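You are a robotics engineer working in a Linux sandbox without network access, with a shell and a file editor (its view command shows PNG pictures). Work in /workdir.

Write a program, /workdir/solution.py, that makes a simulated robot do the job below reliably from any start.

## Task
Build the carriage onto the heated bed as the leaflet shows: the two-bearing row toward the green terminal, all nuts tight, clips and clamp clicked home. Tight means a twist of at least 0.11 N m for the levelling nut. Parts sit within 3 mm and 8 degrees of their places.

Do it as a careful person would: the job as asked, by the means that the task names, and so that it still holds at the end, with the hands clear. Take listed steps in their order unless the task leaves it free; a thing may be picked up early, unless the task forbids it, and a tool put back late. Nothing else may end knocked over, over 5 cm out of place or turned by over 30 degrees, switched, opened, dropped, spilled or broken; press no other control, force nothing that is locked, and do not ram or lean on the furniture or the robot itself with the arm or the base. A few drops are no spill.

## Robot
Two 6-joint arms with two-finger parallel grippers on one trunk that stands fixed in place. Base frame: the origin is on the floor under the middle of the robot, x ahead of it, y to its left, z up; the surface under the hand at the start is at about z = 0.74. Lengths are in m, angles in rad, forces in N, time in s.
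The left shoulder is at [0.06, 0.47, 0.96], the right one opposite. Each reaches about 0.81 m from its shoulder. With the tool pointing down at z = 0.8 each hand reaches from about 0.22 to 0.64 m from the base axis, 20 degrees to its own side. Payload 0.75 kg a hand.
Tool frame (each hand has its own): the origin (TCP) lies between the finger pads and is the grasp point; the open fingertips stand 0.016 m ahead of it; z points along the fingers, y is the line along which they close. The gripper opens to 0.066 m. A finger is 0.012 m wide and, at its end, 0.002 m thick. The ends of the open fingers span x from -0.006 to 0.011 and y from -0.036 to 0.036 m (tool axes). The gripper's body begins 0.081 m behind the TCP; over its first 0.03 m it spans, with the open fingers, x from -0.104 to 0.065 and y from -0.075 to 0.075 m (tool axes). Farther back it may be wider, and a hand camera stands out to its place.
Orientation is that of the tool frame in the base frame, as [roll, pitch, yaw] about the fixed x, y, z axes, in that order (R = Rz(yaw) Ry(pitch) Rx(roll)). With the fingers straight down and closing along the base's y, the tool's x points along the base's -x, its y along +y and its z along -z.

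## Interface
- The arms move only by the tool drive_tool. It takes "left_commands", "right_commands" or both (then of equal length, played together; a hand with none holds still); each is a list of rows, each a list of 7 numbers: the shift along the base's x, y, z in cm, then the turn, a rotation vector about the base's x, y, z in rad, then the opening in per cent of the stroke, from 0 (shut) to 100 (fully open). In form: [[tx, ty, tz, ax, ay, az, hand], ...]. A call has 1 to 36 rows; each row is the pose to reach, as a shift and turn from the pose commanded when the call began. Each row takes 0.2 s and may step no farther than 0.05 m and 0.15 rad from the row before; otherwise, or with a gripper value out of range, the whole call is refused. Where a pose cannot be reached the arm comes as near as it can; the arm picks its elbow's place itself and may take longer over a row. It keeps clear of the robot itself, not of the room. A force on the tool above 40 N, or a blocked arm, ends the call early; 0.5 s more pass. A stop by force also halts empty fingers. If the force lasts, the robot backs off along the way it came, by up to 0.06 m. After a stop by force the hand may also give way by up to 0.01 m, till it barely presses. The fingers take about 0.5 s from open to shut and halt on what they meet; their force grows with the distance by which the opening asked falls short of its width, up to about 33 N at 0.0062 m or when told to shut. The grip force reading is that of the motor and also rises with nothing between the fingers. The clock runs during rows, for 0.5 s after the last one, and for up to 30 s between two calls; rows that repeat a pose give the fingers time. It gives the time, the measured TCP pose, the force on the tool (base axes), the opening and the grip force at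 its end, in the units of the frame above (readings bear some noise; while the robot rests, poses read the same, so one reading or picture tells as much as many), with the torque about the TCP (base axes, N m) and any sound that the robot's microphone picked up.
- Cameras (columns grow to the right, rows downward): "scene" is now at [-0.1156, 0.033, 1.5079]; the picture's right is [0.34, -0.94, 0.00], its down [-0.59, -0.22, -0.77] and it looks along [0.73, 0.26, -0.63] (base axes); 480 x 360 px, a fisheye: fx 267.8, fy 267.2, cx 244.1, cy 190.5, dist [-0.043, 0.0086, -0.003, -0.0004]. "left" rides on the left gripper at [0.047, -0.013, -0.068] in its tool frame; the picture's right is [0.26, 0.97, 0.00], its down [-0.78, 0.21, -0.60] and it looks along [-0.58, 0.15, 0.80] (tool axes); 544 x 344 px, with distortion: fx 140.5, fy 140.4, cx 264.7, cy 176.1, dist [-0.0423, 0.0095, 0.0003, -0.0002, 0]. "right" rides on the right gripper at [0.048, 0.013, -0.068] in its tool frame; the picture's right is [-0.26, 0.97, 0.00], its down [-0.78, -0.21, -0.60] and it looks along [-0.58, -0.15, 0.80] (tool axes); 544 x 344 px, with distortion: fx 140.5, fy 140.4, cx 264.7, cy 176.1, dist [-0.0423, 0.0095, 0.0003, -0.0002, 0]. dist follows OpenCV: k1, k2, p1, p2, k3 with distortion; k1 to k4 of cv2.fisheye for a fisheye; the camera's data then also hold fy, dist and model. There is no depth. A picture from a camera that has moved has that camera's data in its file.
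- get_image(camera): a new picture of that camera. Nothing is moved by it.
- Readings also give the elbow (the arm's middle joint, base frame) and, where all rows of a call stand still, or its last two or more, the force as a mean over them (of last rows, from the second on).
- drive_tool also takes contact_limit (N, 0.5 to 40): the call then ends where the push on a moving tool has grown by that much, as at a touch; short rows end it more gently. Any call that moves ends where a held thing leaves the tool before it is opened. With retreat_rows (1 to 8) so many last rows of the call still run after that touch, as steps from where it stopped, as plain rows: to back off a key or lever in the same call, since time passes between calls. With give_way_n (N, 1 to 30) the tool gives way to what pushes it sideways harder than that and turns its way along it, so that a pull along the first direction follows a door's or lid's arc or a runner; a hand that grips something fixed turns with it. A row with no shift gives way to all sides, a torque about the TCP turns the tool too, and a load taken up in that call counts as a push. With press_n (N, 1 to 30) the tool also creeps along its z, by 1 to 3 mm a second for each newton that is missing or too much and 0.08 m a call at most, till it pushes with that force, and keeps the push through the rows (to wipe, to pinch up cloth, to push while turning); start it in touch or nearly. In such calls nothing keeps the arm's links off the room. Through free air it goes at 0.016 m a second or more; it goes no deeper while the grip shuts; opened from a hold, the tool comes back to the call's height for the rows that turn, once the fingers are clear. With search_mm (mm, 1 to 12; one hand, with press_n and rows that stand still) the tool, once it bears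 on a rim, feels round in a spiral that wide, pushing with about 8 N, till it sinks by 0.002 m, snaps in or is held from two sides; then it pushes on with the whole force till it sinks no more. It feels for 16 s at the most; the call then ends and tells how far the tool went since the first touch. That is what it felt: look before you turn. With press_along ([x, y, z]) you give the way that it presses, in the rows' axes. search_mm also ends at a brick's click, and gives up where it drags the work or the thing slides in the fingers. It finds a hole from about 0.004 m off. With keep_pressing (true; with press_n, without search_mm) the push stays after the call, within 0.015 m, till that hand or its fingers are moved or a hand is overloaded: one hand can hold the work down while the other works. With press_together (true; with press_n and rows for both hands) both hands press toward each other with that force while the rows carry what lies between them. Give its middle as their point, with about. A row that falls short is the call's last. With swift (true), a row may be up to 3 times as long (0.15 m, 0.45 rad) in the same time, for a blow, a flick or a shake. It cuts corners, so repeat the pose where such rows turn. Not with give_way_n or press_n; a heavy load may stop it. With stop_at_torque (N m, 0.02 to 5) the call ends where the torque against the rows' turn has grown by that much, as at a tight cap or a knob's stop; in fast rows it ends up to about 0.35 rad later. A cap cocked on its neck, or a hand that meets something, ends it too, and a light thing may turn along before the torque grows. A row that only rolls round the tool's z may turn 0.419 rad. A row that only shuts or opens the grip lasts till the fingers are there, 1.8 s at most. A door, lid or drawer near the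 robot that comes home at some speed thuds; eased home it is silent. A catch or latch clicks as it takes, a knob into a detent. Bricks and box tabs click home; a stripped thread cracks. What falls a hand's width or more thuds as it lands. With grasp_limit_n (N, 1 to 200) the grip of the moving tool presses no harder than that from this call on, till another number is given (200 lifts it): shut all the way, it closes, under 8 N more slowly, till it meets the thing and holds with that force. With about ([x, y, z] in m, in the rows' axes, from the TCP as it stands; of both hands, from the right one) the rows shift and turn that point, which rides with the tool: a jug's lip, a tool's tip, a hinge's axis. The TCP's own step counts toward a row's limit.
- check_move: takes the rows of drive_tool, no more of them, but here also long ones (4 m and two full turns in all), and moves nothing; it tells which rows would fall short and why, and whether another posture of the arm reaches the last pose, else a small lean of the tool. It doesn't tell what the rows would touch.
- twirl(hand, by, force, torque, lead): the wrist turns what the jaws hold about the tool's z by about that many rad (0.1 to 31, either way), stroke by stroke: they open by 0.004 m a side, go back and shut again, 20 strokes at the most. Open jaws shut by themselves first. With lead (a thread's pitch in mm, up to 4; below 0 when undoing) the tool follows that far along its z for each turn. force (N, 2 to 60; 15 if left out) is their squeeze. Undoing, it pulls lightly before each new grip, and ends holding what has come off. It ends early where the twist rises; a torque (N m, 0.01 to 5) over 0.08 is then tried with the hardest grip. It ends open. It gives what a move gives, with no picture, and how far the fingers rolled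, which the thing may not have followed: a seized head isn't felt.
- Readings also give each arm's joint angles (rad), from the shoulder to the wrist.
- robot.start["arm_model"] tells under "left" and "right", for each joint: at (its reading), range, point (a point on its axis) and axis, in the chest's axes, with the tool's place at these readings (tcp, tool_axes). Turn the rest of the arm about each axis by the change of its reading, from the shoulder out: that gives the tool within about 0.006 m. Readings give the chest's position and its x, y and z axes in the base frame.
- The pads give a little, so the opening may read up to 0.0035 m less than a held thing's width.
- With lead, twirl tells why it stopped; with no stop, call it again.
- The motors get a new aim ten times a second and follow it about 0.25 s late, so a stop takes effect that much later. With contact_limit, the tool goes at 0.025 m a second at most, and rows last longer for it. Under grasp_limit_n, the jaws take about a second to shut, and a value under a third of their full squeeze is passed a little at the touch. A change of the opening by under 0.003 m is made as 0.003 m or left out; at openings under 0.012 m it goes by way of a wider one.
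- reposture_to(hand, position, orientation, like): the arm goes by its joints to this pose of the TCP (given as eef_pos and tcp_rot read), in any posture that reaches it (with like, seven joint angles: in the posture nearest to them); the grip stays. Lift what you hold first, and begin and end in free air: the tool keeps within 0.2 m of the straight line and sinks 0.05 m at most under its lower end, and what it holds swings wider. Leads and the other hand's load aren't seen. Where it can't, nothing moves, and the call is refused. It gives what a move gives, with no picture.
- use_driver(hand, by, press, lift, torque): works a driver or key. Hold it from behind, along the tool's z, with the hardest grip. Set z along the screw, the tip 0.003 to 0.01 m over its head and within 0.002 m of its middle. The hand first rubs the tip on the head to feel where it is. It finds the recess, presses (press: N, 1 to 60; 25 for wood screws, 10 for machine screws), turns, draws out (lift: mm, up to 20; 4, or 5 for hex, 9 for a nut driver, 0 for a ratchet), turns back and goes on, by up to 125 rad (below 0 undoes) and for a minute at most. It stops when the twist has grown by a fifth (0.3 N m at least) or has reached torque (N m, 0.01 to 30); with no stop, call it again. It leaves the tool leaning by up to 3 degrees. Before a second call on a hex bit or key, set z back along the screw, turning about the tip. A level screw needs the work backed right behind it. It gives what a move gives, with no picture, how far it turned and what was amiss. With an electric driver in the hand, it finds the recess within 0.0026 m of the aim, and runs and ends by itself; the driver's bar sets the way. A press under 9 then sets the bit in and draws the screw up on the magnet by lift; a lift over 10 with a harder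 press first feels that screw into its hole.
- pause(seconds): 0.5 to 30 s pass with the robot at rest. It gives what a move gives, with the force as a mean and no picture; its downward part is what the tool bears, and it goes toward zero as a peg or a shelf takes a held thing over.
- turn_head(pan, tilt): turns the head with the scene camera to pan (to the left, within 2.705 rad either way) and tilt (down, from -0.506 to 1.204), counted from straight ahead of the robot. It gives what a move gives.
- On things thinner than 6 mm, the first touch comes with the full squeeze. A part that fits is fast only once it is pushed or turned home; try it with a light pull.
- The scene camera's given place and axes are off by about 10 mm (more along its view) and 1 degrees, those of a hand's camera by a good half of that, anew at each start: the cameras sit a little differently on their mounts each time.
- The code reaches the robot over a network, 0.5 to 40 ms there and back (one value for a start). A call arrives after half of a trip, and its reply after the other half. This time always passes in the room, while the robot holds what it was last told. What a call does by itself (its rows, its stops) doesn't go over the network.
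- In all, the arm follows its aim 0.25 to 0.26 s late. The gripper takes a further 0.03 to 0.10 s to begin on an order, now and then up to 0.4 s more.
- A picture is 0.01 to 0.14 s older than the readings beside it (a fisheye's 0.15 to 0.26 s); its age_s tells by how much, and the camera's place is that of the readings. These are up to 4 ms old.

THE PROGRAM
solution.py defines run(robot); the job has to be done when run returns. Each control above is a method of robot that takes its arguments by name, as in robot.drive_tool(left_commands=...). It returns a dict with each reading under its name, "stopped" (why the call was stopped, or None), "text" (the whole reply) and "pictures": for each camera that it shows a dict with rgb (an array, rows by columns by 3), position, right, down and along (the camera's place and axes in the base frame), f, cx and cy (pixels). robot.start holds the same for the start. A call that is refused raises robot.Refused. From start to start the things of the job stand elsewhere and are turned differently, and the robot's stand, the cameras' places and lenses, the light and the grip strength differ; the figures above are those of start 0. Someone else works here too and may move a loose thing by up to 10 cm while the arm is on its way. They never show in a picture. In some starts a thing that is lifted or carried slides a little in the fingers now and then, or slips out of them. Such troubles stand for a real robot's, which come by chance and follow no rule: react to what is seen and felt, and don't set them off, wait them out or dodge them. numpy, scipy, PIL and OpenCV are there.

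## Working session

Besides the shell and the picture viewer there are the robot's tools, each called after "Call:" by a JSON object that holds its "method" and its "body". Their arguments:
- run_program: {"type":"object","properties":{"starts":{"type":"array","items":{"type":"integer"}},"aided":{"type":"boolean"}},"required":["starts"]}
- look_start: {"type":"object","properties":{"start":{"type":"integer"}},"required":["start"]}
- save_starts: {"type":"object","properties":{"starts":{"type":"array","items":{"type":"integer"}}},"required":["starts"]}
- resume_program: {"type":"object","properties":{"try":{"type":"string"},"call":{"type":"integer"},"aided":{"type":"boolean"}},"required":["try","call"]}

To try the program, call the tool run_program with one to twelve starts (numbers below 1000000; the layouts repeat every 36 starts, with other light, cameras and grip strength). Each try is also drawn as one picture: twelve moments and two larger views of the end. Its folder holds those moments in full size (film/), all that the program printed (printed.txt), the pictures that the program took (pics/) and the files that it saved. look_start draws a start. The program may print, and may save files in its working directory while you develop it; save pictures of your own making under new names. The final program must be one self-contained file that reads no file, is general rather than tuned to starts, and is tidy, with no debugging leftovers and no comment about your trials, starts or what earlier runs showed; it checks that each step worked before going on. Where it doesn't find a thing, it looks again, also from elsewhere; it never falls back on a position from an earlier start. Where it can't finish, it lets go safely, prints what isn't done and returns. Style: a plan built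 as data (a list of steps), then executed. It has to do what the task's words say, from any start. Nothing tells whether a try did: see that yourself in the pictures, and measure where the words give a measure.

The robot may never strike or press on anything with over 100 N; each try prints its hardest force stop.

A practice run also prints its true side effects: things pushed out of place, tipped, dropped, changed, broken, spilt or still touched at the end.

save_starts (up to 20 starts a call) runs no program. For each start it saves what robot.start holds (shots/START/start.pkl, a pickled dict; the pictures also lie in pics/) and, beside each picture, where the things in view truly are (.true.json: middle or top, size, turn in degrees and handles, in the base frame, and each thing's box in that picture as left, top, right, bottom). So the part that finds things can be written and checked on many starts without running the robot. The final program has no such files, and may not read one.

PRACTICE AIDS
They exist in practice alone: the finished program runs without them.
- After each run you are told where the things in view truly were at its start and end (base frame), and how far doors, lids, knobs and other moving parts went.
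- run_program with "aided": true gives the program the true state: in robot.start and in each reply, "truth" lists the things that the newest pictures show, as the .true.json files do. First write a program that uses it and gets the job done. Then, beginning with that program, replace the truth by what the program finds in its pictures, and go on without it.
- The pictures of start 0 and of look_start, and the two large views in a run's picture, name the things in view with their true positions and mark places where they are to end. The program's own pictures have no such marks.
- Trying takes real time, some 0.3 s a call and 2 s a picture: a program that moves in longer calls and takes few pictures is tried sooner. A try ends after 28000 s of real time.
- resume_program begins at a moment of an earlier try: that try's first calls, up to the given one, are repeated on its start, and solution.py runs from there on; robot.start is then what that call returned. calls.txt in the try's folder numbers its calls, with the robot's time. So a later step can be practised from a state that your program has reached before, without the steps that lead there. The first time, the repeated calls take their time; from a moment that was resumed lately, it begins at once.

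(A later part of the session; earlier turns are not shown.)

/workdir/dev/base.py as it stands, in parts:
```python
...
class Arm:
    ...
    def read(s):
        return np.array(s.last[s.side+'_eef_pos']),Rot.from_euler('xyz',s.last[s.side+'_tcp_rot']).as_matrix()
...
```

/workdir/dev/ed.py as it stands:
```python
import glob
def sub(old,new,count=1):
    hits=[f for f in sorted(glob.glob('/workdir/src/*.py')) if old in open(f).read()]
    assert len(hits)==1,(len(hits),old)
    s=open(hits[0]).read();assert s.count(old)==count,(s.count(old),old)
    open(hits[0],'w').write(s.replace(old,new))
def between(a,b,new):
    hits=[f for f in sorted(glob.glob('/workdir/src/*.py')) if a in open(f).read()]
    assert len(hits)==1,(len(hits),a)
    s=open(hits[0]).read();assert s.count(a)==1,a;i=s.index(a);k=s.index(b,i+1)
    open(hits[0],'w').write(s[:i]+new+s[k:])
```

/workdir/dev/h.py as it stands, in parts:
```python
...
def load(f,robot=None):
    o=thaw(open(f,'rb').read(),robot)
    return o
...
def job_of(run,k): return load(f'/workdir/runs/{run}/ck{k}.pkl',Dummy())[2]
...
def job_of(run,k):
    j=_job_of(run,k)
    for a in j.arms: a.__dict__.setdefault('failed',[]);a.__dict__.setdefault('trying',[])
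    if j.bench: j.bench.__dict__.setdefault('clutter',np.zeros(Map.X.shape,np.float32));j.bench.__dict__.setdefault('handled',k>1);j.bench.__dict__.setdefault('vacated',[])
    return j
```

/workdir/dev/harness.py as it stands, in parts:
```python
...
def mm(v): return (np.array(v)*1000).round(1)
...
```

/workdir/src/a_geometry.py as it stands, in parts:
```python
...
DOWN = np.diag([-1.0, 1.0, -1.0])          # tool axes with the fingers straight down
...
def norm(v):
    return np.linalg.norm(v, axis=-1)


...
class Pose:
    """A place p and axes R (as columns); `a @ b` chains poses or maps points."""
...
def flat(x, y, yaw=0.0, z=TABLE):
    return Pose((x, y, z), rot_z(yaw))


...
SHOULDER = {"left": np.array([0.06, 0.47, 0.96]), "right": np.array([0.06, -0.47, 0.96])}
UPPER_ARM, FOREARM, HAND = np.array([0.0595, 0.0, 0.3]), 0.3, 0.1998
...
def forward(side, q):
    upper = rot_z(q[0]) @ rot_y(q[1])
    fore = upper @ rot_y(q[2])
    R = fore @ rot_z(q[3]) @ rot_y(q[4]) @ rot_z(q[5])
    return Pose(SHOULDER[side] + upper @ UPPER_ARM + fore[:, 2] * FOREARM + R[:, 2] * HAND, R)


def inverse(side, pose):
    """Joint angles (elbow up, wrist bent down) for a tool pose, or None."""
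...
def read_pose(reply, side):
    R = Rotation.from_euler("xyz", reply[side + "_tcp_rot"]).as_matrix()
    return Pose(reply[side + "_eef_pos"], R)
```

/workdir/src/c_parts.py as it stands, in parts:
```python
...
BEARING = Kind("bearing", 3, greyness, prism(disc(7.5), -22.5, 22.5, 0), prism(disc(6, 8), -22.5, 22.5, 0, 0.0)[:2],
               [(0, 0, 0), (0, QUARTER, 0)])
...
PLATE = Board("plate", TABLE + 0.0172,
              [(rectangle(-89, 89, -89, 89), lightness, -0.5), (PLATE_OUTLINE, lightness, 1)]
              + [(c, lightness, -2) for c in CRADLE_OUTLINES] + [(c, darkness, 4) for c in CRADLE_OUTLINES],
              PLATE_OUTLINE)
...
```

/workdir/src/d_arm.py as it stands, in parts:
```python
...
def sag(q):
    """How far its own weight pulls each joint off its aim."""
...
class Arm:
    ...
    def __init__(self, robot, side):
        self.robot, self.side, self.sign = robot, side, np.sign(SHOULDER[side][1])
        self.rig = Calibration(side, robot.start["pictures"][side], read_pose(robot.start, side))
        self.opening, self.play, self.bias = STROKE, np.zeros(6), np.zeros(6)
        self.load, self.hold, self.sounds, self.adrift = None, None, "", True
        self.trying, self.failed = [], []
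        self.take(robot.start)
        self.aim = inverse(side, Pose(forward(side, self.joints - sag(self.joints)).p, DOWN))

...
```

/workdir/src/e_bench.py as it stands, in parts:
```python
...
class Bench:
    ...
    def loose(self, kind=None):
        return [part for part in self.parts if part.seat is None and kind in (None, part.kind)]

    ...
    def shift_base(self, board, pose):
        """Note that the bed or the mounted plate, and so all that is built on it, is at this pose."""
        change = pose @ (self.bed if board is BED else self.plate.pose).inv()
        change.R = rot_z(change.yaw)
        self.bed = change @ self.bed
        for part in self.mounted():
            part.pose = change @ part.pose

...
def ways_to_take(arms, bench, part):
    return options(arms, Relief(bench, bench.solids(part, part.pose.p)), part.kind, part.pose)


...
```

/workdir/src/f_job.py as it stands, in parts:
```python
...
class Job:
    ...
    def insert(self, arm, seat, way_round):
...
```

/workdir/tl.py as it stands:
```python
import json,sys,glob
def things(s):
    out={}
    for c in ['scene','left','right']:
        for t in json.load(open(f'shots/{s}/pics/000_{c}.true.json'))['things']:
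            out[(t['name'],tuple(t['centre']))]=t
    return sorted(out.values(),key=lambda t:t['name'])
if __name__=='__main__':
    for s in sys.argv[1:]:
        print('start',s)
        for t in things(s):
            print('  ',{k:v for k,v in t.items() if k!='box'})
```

```bash
cd /workdir && cat src/a_geometry.py
```

```text
"""Builds the carriage onto the heated bed: spacers, plate, nuts, bearings, clips and belt clamp.

Each arm is first gauged on the lines of the cutting mat. Parts are found by matching drawings of them to the hand
cameras' pictures. The steps are listed in PLAN at the end of the file.
"""
from collections import Counter, namedtuple
from copy import copy
from itertools import product

import cv2
import numpy as np
from scipy.ndimage import gaussian_filter1d
from scipy.optimize import linear_sum_assignment
from scipy.spatial import cKDTree
from scipy.spatial.transform import Rotation

# ---------------------------------------------------------------- geometry

TABLE = 0.74
UP = np.array([0.0, 0.0, 1.0])
DOWN = np.diag([-1.0, 1.0, -1.0])          # tool axes with the fingers straight down


def rot_z(a):
    c, s = np.cos(a), np.sin(a)
    return np.array([[c, -s, 0], [s, c, 0], [0, 0, 1.0]])


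def rot_y(a):
    c, s = np.cos(a), np.sin(a)
    return np.array([[c, 0, s], [0, 1.0, 0], [-s, 0, c]])


def rot_of(vector):
    return cv2.Rodrigues(np.asarray(vector, float))[0]


def vector_of(R):
    return Rotation.from_matrix(R).as_rotvec()


def wrap(a, period=2 * np.pi):
    return (a + period / 2) % period - period / 2


def norm(v):
    return np.linalg.norm(v, axis=-1)


def heading(a):
    return np.array([np.cos(a), np.sin(a), 0.0])


class Pose:
    """A place p and axes R (as columns); `a @ b` chains poses or maps points."""

    def __init__(self, p=(0, 0, 0), R=None):
        self.p = np.array(p, float)
        self.R = np.eye(3) if R is None else np.array(R, float)

    def __matmul__(self, other):
        if isinstance(other, Pose):
            return Pose(self.p + self.R @ other.p, self.R @ other.R)
        return np.asarray(other, float) @ self.R.T + self.p

    def inv(self):
        return Pose(-self.R.T @ self.p, self.R.T)

    def shifted(self, d):
        return Pose(self.p + d, self.R)

    def raised(self, h):
        return Pose(self.p + h * UP, self.R)

    def turned(self, vector, about=None):
        Q = rot_of(vector)
        about = self.p if about is None else np.asarray(about, float)
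        return Pose(about + Q @ (self.p - about), Q @ self.R)

    def toward(self, other, share):
        turn = rot_of(share * vector_of(other.R @ self.R.T))
        return Pose(self.p + share * (other.p - self.p), turn @ self.R)

    @property
    def yaw(self):
        return np.arctan2(self.R[1, 0], self.R[0, 0])


def flat(x, y, yaw=0.0, z=TABLE):
    return Pose((x, y, z), rot_z(yaw))


def leeway(level, height, tilt, turn):
    """Rows of shift and turn by which a pose may be off, each as large as is likely."""
    sizes = np.array([level, level, height, tilt, tilt, turn], float)
    return np.diag(sizes)[sizes > 0]


def nudged(pose, motion):
    return pose.turned(motion[3:]).shifted(motion[:3])


def tool_pose(p, yaw, lean=0.0, toward=None):
    """Fingers down at p, the camera looking along yaw, the tips leaning toward a heading."""
    toward = yaw if toward is None else toward
    return Pose(p, rot_of(lean * heading(toward - np.pi / 2)) @ rot_z(yaw) @ DOWN)


# ---------------------------------------------------------------- arm kinematics

SHOULDER = {"left": np.array([0.06, 0.47, 0.96]), "right": np.array([0.06, -0.47, 0.96])}
UPPER_ARM, FOREARM, HAND = np.array([0.0595, 0.0, 0.3]), 0.3, 0.1998
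JOINT_LOW = np.array([-3.05, -1.81, 0.40, -3.05, -1.83, -3.05])
JOINT_HIGH = np.array([3.05, 1.245, 3.10, 3.05, 2.19, 3.05])


def forward(side, q):
    upper = rot_z(q[0]) @ rot_y(q[1])
    fore = upper @ rot_y(q[2])
    R = fore @ rot_z(q[3]) @ rot_y(q[4]) @ rot_z(q[5])
    return Pose(SHOULDER[side] + upper @ UPPER_ARM + fore[:, 2] * FOREARM + R[:, 2] * HAND, R)


def inverse(side, pose):
    """Joint angles (elbow up, wrist bent down) for a tool pose, or None."""
    w = pose.p - pose.R[:, 2] * HAND - SHOULDER[side]
    upper, crank = norm(UPPER_ARM), np.arctan2(UPPER_ARM[0], UPPER_ARM[2])
    c = (w @ w - upper ** 2 - FOREARM ** 2) / (2 * upper * FOREARM)
    if abs(c) > 1:
        return None
    bend = np.arccos(c)
    waist = np.arctan2(w[1], w[0])
    lift = (np.arctan2(norm(w[:2]), w[2]) - crank
            - np.arctan2(FOREARM * np.sin(bend), upper + FOREARM * c))
    M = (rot_z(waist) @ rot_y(lift + bend + crank)).T @ pose.R
    return np.array([waist, lift, bend + crank, np.arctan2(M[1, 2], M[0, 2]),
                     np.arccos(np.clip(M[2, 2], -1, 1)), np.arctan2(M[2, 1], -M[2, 0])])


def read_pose(reply, side):
    R = Rotation.from_euler("xyz", reply[side + "_tcp_rot"]).as_matrix()
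    return Pose(reply[side + "_eef_pos"], R)
```

```bash
cd /workdir && cat > /tmp/s1.py <<'EOF'
exec(open('/workdir/dev/h.py').read())
import glob
for f in sorted(glob.glob('shots/*/start.pkl'),key=lambda f:int(f.split('/')[1])):
    st=pickle.load(open(f,'rb'))
    out=[]
    for side in ('right','left'):
        P=read_pose(st,side);q=inverse(side,P)
        w=norm(P.p-P.R[:,2]*HAND-SHOULDER[side])
        out.append((side[0],P.p.round(3).tolist(),round(w,3),np.round(st[side+'_tcp_rot'],2).tolist()))
    if '171' in f or max(o[2] for o in out)>0.57: print(f,out,np.round(st['left_joint angles'],3))
print(len(glob.glob('shots/*/start.pkl')),norm(UPPER_ARM)+FOREARM)
EOF
python3 /tmp/s1.py; sed -n 110,292p src/b_pictures.py
```

```text
shots/3/start.pkl [('r', [0.441, -0.366, 1.017], 0.474, [-3.14, -0.02, -3.14]), ('l', [0.287, 0.032, 1.055], 0.579, [3.12, -0.01, 3.14])] [1.093 0.545 0.    0.794 0.002 1.826 1.087]
shots/6/start.pkl [('r', [0.325, -0.321, 1.002], 0.392, [-3.13, -0.02, -3.14]), ('l', [0.287, 0.039, 1.052], 0.572, [3.12, -0.01, 3.14])] [1.086 0.506 0.    0.871 0.002 1.791 1.08 ]
shots/8/start.pkl [('r', [0.347, -0.305, 1.023], 0.426, [-3.13, -0.02, -3.14]), ('l', [0.351, 0.036, 1.01], 0.583, [3.12, -0.01, 3.14])] [0.979 0.661 0.    0.745 0.    1.759 0.974]
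shots/10/start.pkl [('r', [0.339, -0.304, 1.066], 0.449, [-3.13, -0.02, -3.14]), ('l', [0.289, 0.008, 1.036], 0.589, [3.12, -0.01, 3.14])] [1.11  0.649 0.    0.675 0.    1.84  1.105]
shots/14/start.pkl [('r', [0.367, -0.318, 1.074], 0.467, [-3.13, -0.02, -3.14]), ('l', [0.286, 0.039, 1.051], 0.571, [3.12, -0.01, 3.14])] [1.087 0.504 0.    0.878 0.002 1.785 1.08 ]
shots/17/start.pkl [('r', [0.374, -0.304, 1.028], 0.447, [-3.13, -0.02, 3.14]), ('l', [0.348, 0.053, 1.03], 0.579, [3.12, -0.01, 3.14])] [0.965 0.593 0.    0.796 0.002 1.777 0.96 ]
shots/20/start.pkl [('r', [0.396, -0.421, 0.978], 0.406, [-3.14, -0.02, -3.14]), ('l', [0.352, 0.026, 1.018], 0.595, [3.12, -0.01, 3.14])] [0.988 0.737 0.    0.581 0.002 1.85  0.983]
shots/27/start.pkl [('r', [0.314, -0.318, 1.033], 0.405, [-3.13, -0.01, -3.14]), ('l', [0.35, 0.039, 0.993], 0.574, [3.12, -0.01, 3.14])] [0.977 0.632 0.    0.853 0.    1.682 0.97 ]
shots/171/start.pkl [('r', [0.442, -0.371, 1.048], 0.491, [-3.14, -0.02, 3.14]), ('l', [0.352, 0.021, 1.03], 0.604, [3.12, -0.01, 3.14])] [0.993 0.836 0.    0.347 0.003 1.981 0.986]
37 0.6058435057345504
        green = colours[(g > 1.08 * r) & (g > 1.05 * b) & (g > 35) & (g < 2.4 * r) & (b > 0.55 * r)]
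        if len(green) < 60:
            return False
        gain = (MAT_COLOUR / np.median(green, 0)).astype(np.float32)
        glare = np.clip((raw - 235) / 15, 0, 1) * (raw.min(2, keepdims=True) > 90)
        self.rgb = raw * (gain + (gain.max() - gain) * glare)
        clipped_orange = np.clip((raw[..., 0] - 240) / 12, 0, 1) * np.clip((195 - raw[..., 1]) / 15, 0, 1)
        self.rgb[..., 0] += clipped_orange * np.maximum(1.7 * self.rgb[..., 1] - self.rgb[..., 0], 0)
        return True

    def mat_mask(self):
        smooth = cv2.GaussianBlur(self.rgb, (0, 0), 1.2) / MAT_COLOUR.astype(np.float32) + 0.02
        r, g, b = smooth.transpose(2, 0, 1)
        return (np.abs(r / g - 1) < 0.16) & (np.abs(b / g - 1) < 0.14) & (g > 0.5) & (g < 1.6)


def peaks(response, offsets):
    """Sub-pixel offset, height and index of each row's peak, and whether it is a true peak."""
    rows = np.arange(len(response))
    j = 6 + np.argmax(response[:, 6:-6], 1)
    a, b, c = response[rows, j - 1], response[rows, j], response[rows, j + 1]
    shift = 0.25 * (a - c) / np.minimum(a - 2 * b + c, -1e-9)
    return offsets[j] + np.clip(shift, -0.25, 0.25), b, j, (b >= a) & (b >= c)


def pieces(a, b, length):
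    """The line from a to b cut into pieces of about that length, as (n, 2, 3)."""
    points = np.linspace(a, b, max(1, int(round(norm(np.subtract(b, a)) / length))) + 1)
    return np.stack([points[:-1], points[1:]], 1)


def outline(corners, length):
    return np.concatenate([pieces(a, b, length) for a, b in zip(corners, np.roll(corners, -1, 0))])


class Marks:
    """Where pieces of a model's lines were found in one picture."""

    def __init__(self, shot, points, world, offset, normal, weight=1.0):
        self.shot, self.points, self.normal = shot, points, normal
        self.weight = np.broadcast_to(weight, offset.shape)
        self.uv = shot.project(world) + offset[:, None] * normal

    def errors(self, pose, camera=None):
        miss = self.shot.project(pose @ self.points, camera) - self.uv
        return (miss * self.normal).sum(1) * self.weight


def solve(errors, x, spread, scale, rounds=6):
    """Robust Gauss-Newton; x has a prior of that spread around zero."""
    x = np.array(x, float)
    for _ in range(rounds):
        r = errors(x)
        J = np.stack([(errors(x + 1e-5 * e) - r) / 1e-5 for e in np.eye(len(x))], 1)
        w = 1 / (1 + (r / scale) ** 2) / scale ** 2
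        H = J.T @ (J * w[:, None]) + np.diag(1 / np.square(spread))
        step = np.linalg.solve(H, -J.T @ (r * w) - x / np.square(spread))
        x += step
        if np.abs(step).max() < 1e-5:
            break
    return x


# ---------------------------------------------------------------- the mat as a gauge for the arms

MAT_BORDER = outline(np.array([[0, 0, 0], [1, 0, 0], [1, 1, 0], [0, 1, 0]]) * [*MAT_SIZE, 0], 0.02)
MAT_GRID = np.concatenate(
    [pieces((x, 0.0171, 0), (x, 0.5671, 0), 0.025) for x in GRID_MARGIN + GRID_STEP * np.arange(1, 8)]
    + [pieces((0.0171, y, 0), (0.3671, y, 0), 0.025) for y in GRID_MARGIN + GRID_STEP * np.arange(1, 12)])


def in_view(shot, pose, ends, farthest, shortest=5):
    world = pose @ ends
    uv = shot.project(world)
    keep = (shot.inside(uv, 4).all(1) & (norm(world.mean(1) - shot.pose.p) < farthest)
            & (norm(uv[:, 1] - uv[:, 0]) > shortest))
    return ends[keep], world[keep]


def border_marks(shot, mat, reach):
    """The mat's edge against the wooden table."""
    ends, world = in_view(shot, mat, MAT_BORDER, 0.45, 3)
    colours, offsets, normal = shot.profiles(shot.rgb, world, reach)
    response = gaussian_filter1d(colours[..., 0], 1.5, order=1)
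    response *= np.roll(is_mat(colours) & (colours[..., 1] > 50), 6, 1) * np.roll(is_wood(colours), -5, 1)
    offset, height, _, found = peaks(response, offsets)
    k = found & (height > 4)
    return Marks(shot, ends[k].mean(1), world[k].mean(1), offset[k], normal[k], 0.4)


def grid_marks(shot, mat, reach):
    """The faint lines printed on the mat."""
    if not hasattr(shot, "ridges"):
        clear = cv2.erode(shot.mat_mask().astype(np.uint8), np.ones((5, 5))).astype(np.float32)
        level = np.log(shot.rgb.sum(2) + 10)
        around = cv2.GaussianBlur(level * clear, (0, 0), 3.5) / (cv2.GaussianBlur(clear, (0, 0), 3.5) + 1e-6)
        shot.ridges = np.dstack([(level - around) * clear, clear]).astype(np.float16)
    ends, world = in_view(shot, mat, MAT_GRID, 0.26, 8)
    both, offsets, normal = shot.profiles(shot.ridges.astype(np.float32), world, reach, 24)
    offset, height, j, found = peaks(gaussian_filter1d(both[..., 0], 1.8), offsets)
    clear = np.take_along_axis(both[..., 1], j[:, None] + np.arange(-4, 5), 1).min(1) > 0.75
    k = found & clear & (height > 0.005)
    return Marks(shot, ends[k].mean(1), world[k].mean(1), offset[k], normal[k], np.minimum(height[k] / 0.02, 1))


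def find_mat(shot):
    """The mat's pose from a scene picture, to a centimetre or two, or None."""
    step = 0.004
    x, y = np.meshgrid(np.arange(0.1, 0.9, step), np.arange(-0.6, 0.6, step), indexing="ij")
    r, g, b = np.moveaxis(shot.sample(shot.rgb, shot.project(np.dstack([x, y, 0 * x + TABLE]))), 2, 0)
    green = ((g > 1.12 * r) & (g > 1.08 * b) & (g > 35)).astype(np.float32)
    best = (0.2, None)
    size = np.round(MAT_SIZE / step).astype(int)
    for yaw in np.radians(np.arange(-12, 13, 2)):
        turn = cv2.getRotationMatrix2D((green.shape[1] / 2, green.shape[0] / 2), -np.degrees(yaw), 1)
        turned = cv2.warpAffine(green, turn, green.shape[::-1])
        fill = cv2.matchTemplate(turned, np.ones(size, np.float32), cv2.TM_CCORR) / size.prod()
        if fill.max() > best[0]:
            rows, cols = np.nonzero(fill > 0.997 * fill.max())
            col, row = cv2.invertAffineTransform(turn) @ [cols.mean(), rows.mean(), 1]
            best = (fill.max(), flat(0.1 + (row - 0.5) * step, -0.6 + (col - 0.5) * step, yaw))
    return best[1]


class Calibration:
    """An arm's joint offsets, its sag, its stand's lean and its camera's seat on the hand."""

    SPREAD = np.r_[0.02, 0.01, 0.01, 0.05, 0.05, 0.05, [0.008] * 3, 0.005, 0.005, 0.012,
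                   0.005, 0.005, [0.002] * 3, 0.003, 0.003]

    def __init__(self, side, picture, tool):
        self.side, self.nominal = side, tool.inv() @ given_pose(picture)
        self.set(np.zeros(len(self.SPREAD)))

    def set(self, x):
        self.x = x
        self.mount = Pose(self.nominal.p + self.nominal.R @ x[9:12], self.nominal.R @ rot_of(x[6:9]))
        self.stand = Pose().turned([x[12], x[13], 0], SHOULDER[self.side]).shifted(x[14:17])

    def offsets(self, q):
        load = np.sin([q[1] + 0.2, q[1] + q[2]])
        return self.x[:6] + [0, self.x[17] * load[0], self.x[18] * load[1], 0, 0, 0]

    def tool(self, joints):
        return self.stand @ forward(self.side, joints + self.offsets(joints))

    def camera(self, joints):
        return self.tool(joints) @ self.mount

    def joints_for(self, pose):
        q = inverse(self.side, self.stand.inv() @ pose)
        return None if q is None else q - self.offsets(q)


def calibrate(rigs, shots, rough_mat, reaches=(45, 25, 12, 6, 5, 3, 2, 2)):
    """Fit the arms' calibrations and the mat's pose to the mat's lines; gives the mat and the share that fits."""
    spread = np.concatenate([rig.SPREAD for rig in rigs] + [[0.03, 0.03, 0.05]])

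    def unpack(x):
        for rig, part in zip(rigs, np.split(x[:-3], len(rigs))):
            rig.set(part)
        return flat(*(rough_mat.p[:2] + x[-3:-1]), rough_mat.yaw + x[-1])

    def errors(x):
        mat = unpack(x)
        return np.concatenate([m.errors(mat, rig.camera(m.shot.joints)) for rig, m in marks])

    x = np.concatenate([rig.x for rig in rigs] + [np.zeros(3)])
    for reach in reaches:
        mat, marks = unpack(x), []
        for rig in rigs:
            for shot in shots[rig.side]:
                shot.pose = rig.camera(shot.joints)
                if reach > 10:
                    shot.balance(mat)
                marks.append((rig, border_marks(shot, mat, reach)))
                if reach < 6:
                    marks.append((rig, grid_marks(shot, mat, reach)))
        x = solve(errors, x, spread, max(0.25, reach / 10), 4)
    good = np.abs(errors(x)) < 0.5
    return unpack(x), good.mean() if good.sum() > 200 else 0.0
```

```bash
cd /workdir && python3 - <<'EOF'
import sys;sys.path.insert(0,'dev')
from ed import *
sub('''self.aim = inverse(side, Pose(forward(side, self.joints - sag(self.joints)).p, DOWN))''','''self.aim = self.joints - sag(self.joints)''')
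EOF
cat dev/dry.py; ls runs/065_start168/film; ls runs/065_start168/pics | wc -l; ls -d runs/*_start24 runs/*_start60 runs/*_start96 runs/*_start132
```

```text
"""kinematic dry run with perfect vision: catches programming errors and routes"""
import sys,os;sys.path.insert(0,'/workdir/dev')
from t_plan import *
import m
G=m.__dict__;G['OPT']={};G['CK']=None;exec(open('/workdir/dev/harness.py').read(),G)
class Fake:
    Refused=KeyError
    def __init__(s,st):
        s.start=pickle.load(open(f'/workdir/shots/{st}/start.pkl','rb'));s.rep=dict(s.start);s.rows=0
    def drive_tool(s,**kw):
        r=dict(s.rep,stopped=None,text='')
        for a in s.job.arms:
            rows=kw.get(a.side+'_commands')
            if not rows: continue
            assert 1<=len(rows)<=36;prev=np.zeros(7);s.rows+=len(rows)+2.5;P0=forward(a.side,a.aim)
            for row in np.array(rows):
                assert norm(row[:3]-prev[:3])<=5,row
                v=vector_of(rot_of(row[3:6])@rot_of(prev[3:6]).T);P=Pose(P0.p+row[:3]/100,rot_of(row[3:6])@P0.R)
                assert norm(v)<=0.15 or (norm(v)<0.419 and norm(np.cross(v,P.R[:,2]))<1e-3),v
                prev=row;q=inverse(a.side,P);assert q is not None and (q>JOINT_LOW-0.03).all() and (q<JOINT_HIGH+0.03).all(),q
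                for b in s.job.arms:
                    if b is not a and len(kw)<2 or b is not a and 'grasp_limit_n' in kw: s.gap=min(s.gap,gap_between(P,b.pose) if norm(P.p-b.pose.p)<0.35 else 1)
            q=q+sag(q)-a.play;T=forward(a.side,q);r[a.side+'_eef_pos']=T.p;r[a.side+'_tcp_rot']=Rotation.from_matrix(T.R).as_euler('xyz')
            r[a.side+'_width']=max(row[6]/100*0.066,s.w);r['heard']='snap' if a.load else ''
            r[a.side+'_ft_torque']=[0,0,0.1+0.3*(s.job.bench is not None and any(p.turned>38 and not p.tight for p in s.job.bench.parts))]
        s.rep=r;return r
    def reposture_to(s,**k): return s.rep
    def turn_head(s,**k): return s.rep
    def get_image(s,camera): return s.start
for st in map(int,sys.argv[1:]):
    os.chdir('/workdir');arms,b=world(st);os.chdir('/tmp');open('say.txt','w');f=Fake(st);f.w=0.004;f.k=0;f.gap=1
    G['calibrate']=lambda *a:(b.mat,1);Kind.fit=Board.fit=lambda s,shots,pose,*a:(pose,0.99)
    def stock(s,shots): s.bench=b
    Job.find_boards=stock;Job.find_mounted=Job.find_loose=lambda *a:0;Shot.covered=lambda s,*a:s;Shot.balance=lambda *a:1;Shot.hide=lambda *a:1
    if not hasattr(Job,'i0'): Job.i0=Job.__init__;Job.t0=Job.grasp
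    def init(s,r): Job.i0(s,r);f.job=s
    def take(s,p,mv):
        f.w=mv.grasp.width;Job.t0(s,p,mv)
    def lead(s,*a): f.w=0.004;Job.l0(s,*a)
    if not hasattr(Job,'l0'): Job.l0=Job.lead_bed;Job.g0=Job.tighten
    Job.__init__=init;Job.grasp=take;Job.lead_bed=lead;Job.tighten=lambda s,k:(setattr(f,'w',0.038),Job.g0(s,k));G['Rec'].keep=lambda *a:0;G['Rec'].flush=lambda *a:0;G['OPT']['strict']=1
    print(st,end=' ');run(f);print('   sim s',round(f.rows*0.2),'joint routes',open('say.txt').read().count('joint route'),'gap',round(f.gap,3),flush=True)
00_0s.png
01_47s.png
02_97s.png
03_189s.png
04_291s.png
05_456s.png
06_741s.png
07_918s.png
08_1133s.png
09_1418s.png
10_1744s.png
11_2093s.png
712
runs/046_start24
runs/049_start60ls: cannot access 'runs/*_start96': No such file or directory
ls: cannot access 'runs/*_start132': No such file or directory
```

View /workdir/runs/065_start168/film.png

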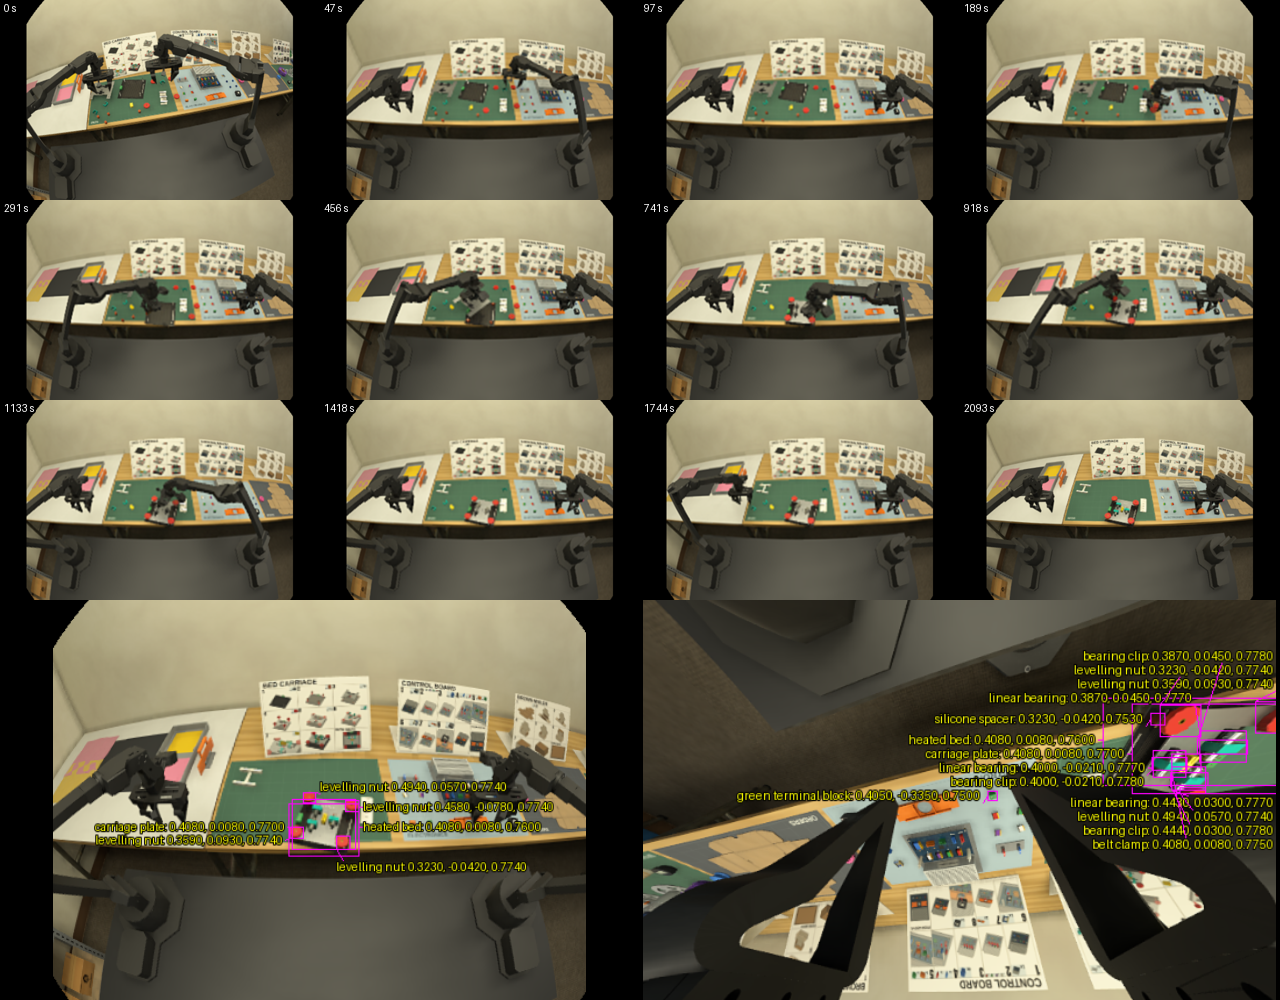

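```bash
cd /workdir && grep -h "haul\|take bearing\|board bed\|board rack" runs/049_start60/say.txt runs/046_start24/say.txt | cut -c1-150; cat dev/t_plan.py | head -40; cat > /tmp/s2.py <<'EOF'
exec(open('/workdir/dev/h.py').read())
j=job_of('049_start60',16);b=j.bench
print('bed',mm(b.bed.p),np.degrees(b.bed.yaw),'rack',mm(b.rack.p),np.degrees(b.rack.yaw))
for name,pose in (('as run',b.plate.pose),('168',flat(0.408,0.008,np.radians(-15),b.plate.pose.p[2]))):
    b.shift_base(PLATE,pose)
    for p in b.loose(BEARING):
        others=[o for o in b.loose(BEARING) if o is not p]
        keep=b.parts;b.parts=[o for o in b.parts if o not in others]
        w=ways_to_take(j.arms,b,p)
        b.parts=keep
        print(name,mm(p.pose.p),{(a.side[0],n):round(c,2) for (a,n),(c,t) in w.items()})
EOF
python3 /tmp/s2.py
```

```text
board rack [0.69] 0.69 [ 469.4 -127.6  744.5] 
board bed [0.89] 0.89 [595.1  71.4 743. ] T[-1 -5 17]
haul [410.  20. 743.] -6.0 [0.6, -0.25]
  [144] hauled r miss [-3.4 -0.1 -2.8] 0.7 F [7.7 7.9 0.1] w 0.0034
  [144] hauled l miss [ 0.5 -0.7  0.4] 0.4 F [ 6.8 -7.1 -4.3] w 0.0034
  [145] hauled r miss [-2.6 -0.2 -2.9] 0.6 F [3.9 0.8 7.1] w 0.0034
  [145] hauled l miss [ 2.2 -0.9  0.2] 0.5 F [-4.3  4.5 -1.8] w 0.0034
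board bed [0.39, 0.39] 0.39 [410.8  21.6 743. ] T[-3 -4 17]
[618] take bearing right [ 429.7 -123.2  752. ] 0.07 leans 0.0 -0.2
[632] take bearing right [ 509.2 -132.1  752. ] 0.08 leans 0.0 -0.2
board rack [0.84] 0.84 [ 467.6 -128.3  744.5] 
[721] take bearing right [ 467.6 -128.3  752. ] 0.39 leans 0.0 -0.39
board rack [0.81] 0.81 [ 469.7 -128.5  744.5] 
board bed [0.94] 0.94 [595.6  70.6 743. ] T[-2 -5 17]
haul [410.  20. 743.] -6.0 [0.6, -0.25]
  [133] hauled r miss [-0.3  1.2  2.7] 0.5 F [ 6.8  5.5 -5.2] w 0.0031
  [133] hauled l miss [0.1 0.2 2.2] 0.3 F [ 5.7 -6.9 -7. ] w 0.0034
  [134] hauled r miss [2.4 0.5 2.1] 0.2 F [ 6.1  7.4 -5.6] w 0.0031
  [134] hauled l miss [ 3.  -0.4  1.3] 0.7 F [ 3.  -5.3 -6.5] w 0.0034
board bed [0.32, 0.32] 0.32 [407.2  19.  743. ] T[-2 -3 17]
board rack [0.75] 0.75 [ 469.8 -128.5  744.5] 
board bed [0.58] 0.58 [407.2  19.6 743. ] T[-2 -4 17]
[666] take bearing right [ 509.5 -133.   752. ] 0.07 leans 0.0 -0.2
[681] take bearing right [ 469.8 -128.5  752. ] 0.11 leans -0.2 -0.39
[699] take bearing right [ 430. -124.  752.] 0.45 leans -0.2 -0.39
board rack [0.96] 0.96 [ 468.4 -128.8  744.5] 
board rack [0.96] 0.96 [ 468.4 -128.8  744.5] 
board rack [0.96] 0.96 [ 468.4 -128.7  744.5] 
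board rack [0.94] 0.94 [ 468.4 -128.7  744.5] 
import sys,os;sys.path.insert(0,'/workdir/dev');sys.path.insert(0,'/workdir');os.chdir('/workdir')
from m import *
from tl import things
import time,builtins
def say(*a): print(*a) if os.environ.get("V") else None
import m;m.say=say
class R: pass
def world(st):
    r=R();r.start=pickle.load(open(f'shots/{st}/start.pkl','rb'));r.n=0
    arms=[Arm(r,s) for s in('right','left')]
    mat=find_mat(Shot(r.start['pictures']['scene']));b=Bench(mat);T=things(st);rng=np.random.default_rng(st)
    for t in T:
        x,y,_=t['centre'];a=np.radians(t['yaw']);n=t['name']
        if 'bed' in n:b.bed=flat(x,y,a,BED.top)
        if 'plate' in n:b.plate=Part(PLATE,flat(x,y,a,PLATE.top));b.rest=b.plate.pose;b.parts.append(b.plate)
        for k,o in((SPACER,0),(NUT,0),(CLIP,np.pi),(CLAMP,0)):
            if n.endswith(k.name): b.parts.append(Part(k,flat(x,y,a+o)@k.rests[0]))
    B=[t for t in T if 'linear' in t['name']];b.rack=flat(*np.mean([t['centre'] for t in B],0)[:2],np.radians(B[0]['yaw']),RACK.top)
    b.parts+=[Part(BEARING,b.rack@s) for s in RACK_SEATS]
    for k in(SPACER,CLAMP,CLIP):
        while len(b.loose(k))<k.count:
            p=b.mat@[rng.uniform(0.02,0.3),rng.uniform(0.02,0.56),0]
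            if at(room_around(b.solids()),p)>0.035: b.parts.append(Part(k,flat(*p[:2],rng.uniform(0,6.3))@k.rests[0]))
    return arms,b
def lean(T): return round(float(np.arccos(min(1,-T.R[2,2]))*np.sign(-T.R[2,0])),1)
def d(mv): return f'{mv.arm.side[0]}{mv.cost:.1f}({lean(mv.pick)},{lean(mv.place)})'
def do(part,mv): part.moves+=1;part.pose=mv.place@mv.pick.inv()@part.pose
if __name__=='__main__':
  for st in map(int,sys.argv[1:]):
    arms,b=world(st);t0=time.time();out=[str(st)]
    try:
        h=plan_haul(arms,b);g=h.path[-1];out.append(f'bed->{g.p[0]:.2f},{g.p[1]:.2f},d{np.degrees(wrap(g.yaw-b.bed.yaw)):.0f} r{screw_reach(g).max():.3f} x{(g@SCREWS)[:,0].min():.3f} {time.time()-t0:.0f}s')
        for part in in_the_way(b,h.path):
            mv=plan_set_down(arms,b,part,ways_to_take(arms,b,part),keep_free=reserved(h.path))
            if mv.arm is None: raise Trouble('clear '+part.kind.name)
            do(part,mv);out.append(f'c{mv.cost-DETOUR:.1f}')
        b.bed=g
        for k in(SPACER,PLATE,NUT,BEARING,CLIP,CLAMP):
            n=0;out.append('|'+k.name[:4])
            while b.empty_seats(k):
bed [406.  26. 743.] -7.455340258798962 rack [ 469.4 -127.6  744.5] 173.62735441219232
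as run [ 509.2 -132.1  752. ] {('r', 0): 0.0}
as run [ 469.4 -127.6  752. ] {('r', 0): 0.0}
168 [ 509.2 -132.1  752. ] {('r', 0): 0.0}
168 [ 469.4 -127.6  752. ] {}
```

```bash
cd /workdir && python3 - <<'EOF'
import re
for s in (174,170):
    L=[l.split() for l in open(f'runs/065_start{s}/calls.txt')]
    print(s,[(l[0],l[1]) for l in L if 'reposture' in l[3]])
EOF
sed -n 300,345p runs/065_start174/calls.txt | tr '\n' ';'; ls runs/065_start174/pics | sed -n 1,400p | grep png | tr '\n' ' ' | cut -c1-2500
```

```text
174 [('2', '2.6'), ('4', '5.9'), ('40', '52.2'), ('74', '97.4'), ('88', '149.1'), ('110', '194.3'), ('158', '281.6'), ('184', '321.6'), ('203', '354.6'), ('256', '440.5'), ('258', '444.2'), ('292', '489.0'), ('326', '534.3'), ('340', '581.9'), ('354', '605.1'), ('356', '611.9'), ('390', '656.7'), ('424', '702.1'), ('438', '747.7'), ('451', '769.1'), ('453', '772.8'), ('487', '817.8'), ('521', '863.3'), ('535', '918.2'), ('549', '942.3'), ('551', '949.2'), ('585', '994.1'), ('619', '1039.5'), ('633', '1084.5'), ('646', '1104.5'), ('648', '1108.2'), ('682', '1153.0'), ('716', '1198.5'), ('730', '1248.8'), ('740', '1265.7'), ('742', '1272.0'), ('776', '1317.0'), ('810', '1362.4'), ('824', '1419.2'), ('838', '1441.1'), ('840', '1448.2'), ('874', '1493.0'), ('908', '1538.3'), ('922', '1583.8'), ('943', '1617.7'), ('1071', '1830.1'), ('1181', '2001.4'), ('1283', '2172.4'), ('1348', '2295.0'), ('1424', '2438.3'), ('1432', '2452.7'), ('1436', '2460.7'), ('1438', '2462.2')]
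170 [('2', '2.9'), ('4', '6.2'), ('40', '52.6'), ('74', '98.2'), ('80', '123.9'), ('101', '189.2'), ('113', '218.8'), ('149', '278.1'), ('195', '350.4'), ('237', '413.8'), ('239', '417.7'), ('245', '432.9'), ('279', '478.5'), ('313', '524.2'), ('319', '546.2'), ('334', '600.3'), ('336', '605.4'), ('370', '650.6'), ('404', '696.2'), ('410', '739.3'), ('455', '816.4'), ('457', '820.8'), ('491', '866.3'), ('525', '912.0'), ('531', '951.0'), ('556', '998.0'), ('603', '1071.6'), ('623', '1106.9'), ('643', '1148.9'), ('701', '1239.2'), ('813', '1414.8'), ('868', '1501.9'), ('921', '1591.1'), ('972', '1671.0'), ('1019', '1769.4'), ('1064', '1869.8'), ('1072', '1884.2'), ('1076', '1890.9'), ('1078', '1896.2')]
300 499.4 s get_image;301 502.0 s drive_tool;302 502.0 s get_image;303 503.7 s drive_tool;304 503.7 s get_image;305 506.9 s drive_tool;306 506.9 s get_image;307 509.3 s drive_tool;308 509.3 s get_image;309 513.0 s drive_tool;310 513.0 s get_image;311 516.4 s drive_tool;312 516.4 s get_image;313 519.4 s drive_tool;314 519.4 s get_image;315 522.9 s drive_tool;316 523.0 s get_image;317 526.3 s drive_tool;318 526.3 s get_image;319 528.1 s drive_tool;320 528.1 s get_image;321 529.8 s drive_tool;322 529.8 s get_image;323 531.6 s drive_tool;324 531.6 s get_image;325 533.5 s drive_tool;326 534.3 s reposture_to;327 543.9 s drive_tool;328 543.9 s get_image;329 547.0 s drive_tool;330 547.1 s get_image;331 550.8 s drive_tool;332 550.8 s get_image;333 553.9 s drive_tool;334 553.9 s get_image;335 566.6 s drive_tool;336 566.6 s get_image;337 569.8 s drive_tool;338 569.8 s get_image;339 581.1 s drive_tool;340 581.9 s reposture_to;341 585.2 s drive_tool;342 586.7 s drive_tool;343 586.8 s get_image;344 588.7 s drive_tool;345 589.6 s drive_tool;000_left.png 000_right.png 000_scene.png 007_scene.png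 009_right.png 011_right.png 014_right.png 016_right.png 019_right.png 021_right.png 023_right.png 026_right.png 028_right.png 031_right.png 033_right.png 036_right.png 038_right.png 040_right.png 043_right.png 045_right.png 050_left.png 052_left.png 054_left.png 057_left.png 059_left.png 061_left.png 064_left.png 066_left.png 069_left.png 071_left.png 074_left.png 076_left.png 079_left.png 081_left.png 083_left.png 086_left.png 091_right.png 093_right.png 096_right.png 098_right.png 1002_left.png 1007_right.png 1013_right.png 1014_right.png 101_right.png 1021_right.png 1024_right.png 1029_right.png 1030_right.png 1037_right.png 103_right.png 1040_right.png 1047_right.png 1048_right.png 1056_right.png 1059_right.png 1065_right.png 1067_right.png 1069_right.png 1075_right.png 1078_right.png 1080_right.png 1087_right.png 1092_right.png 1097_right.png 1107_right.png 110_left.png 1112_right.png 1117_right.png 1136_left.png 1138_left.png 1141_left.png 1148_left.png 1153_left.png 1158_left.png 1163_left.png 1169_left.png 1174_left.png 1193_left.png 1195_left.png 1203_left.png 1208_left.png 1213_left.png 1218_left.png 121_left.png 1223_left.png 1228_left.png 1249_right.png 1251_right.png 1254_right.png 1261_right.png 1266_right.png 1271_right.png 1276_right.png 1281_right.png 1286_right.png 1308_right.png 1313_right.png 1318_right.png 1321_right.png 1326_right.png 1328_right.png 1334_right.png 1337_right.png 1342_right.png 1347_right.png 1352_left.png 1358_left.png 135_right.png 1360_left.png 1362_left.png 1377_left.png 1380_left.png 1390_left.png 1396_left.png 1398_left.png 1400_left.png 1413_left.png 1418_right.png 1428_right.png 1435_right.png 1437_right.png 1439_right.png 1452_right.png 1454_right.png 1456_right.png 1459_right.png 1470_right.png 1475_right.png 1477_right.png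 1479_right.png 147_right.png 1490_right.png 1494_left.png 1496_left.png 1499_left.png 1503_right.png 161_right.png 166_left.png 180_right.png 182_left.png 190_left.png 195_left.png 197_left.png 199_left.png 212_left.png 218_right.png 223_right.png 224_right.png 233_right.png 239_left.png 245_left.png 247_left.png 249_left.png 258_left.png 261_left.png 267_left.png 268_left.png 278_left.png 281_left.png 284_left.png 297_right.png 299_right.png 301_right.png 303_right.png 305_right.png 307_right.png 309_right.png 311_right.png 314_right.png 316_right.png 318_right.png 320_right.png 322_right.png 324_right.png 326_right.png 328_right.png 
```

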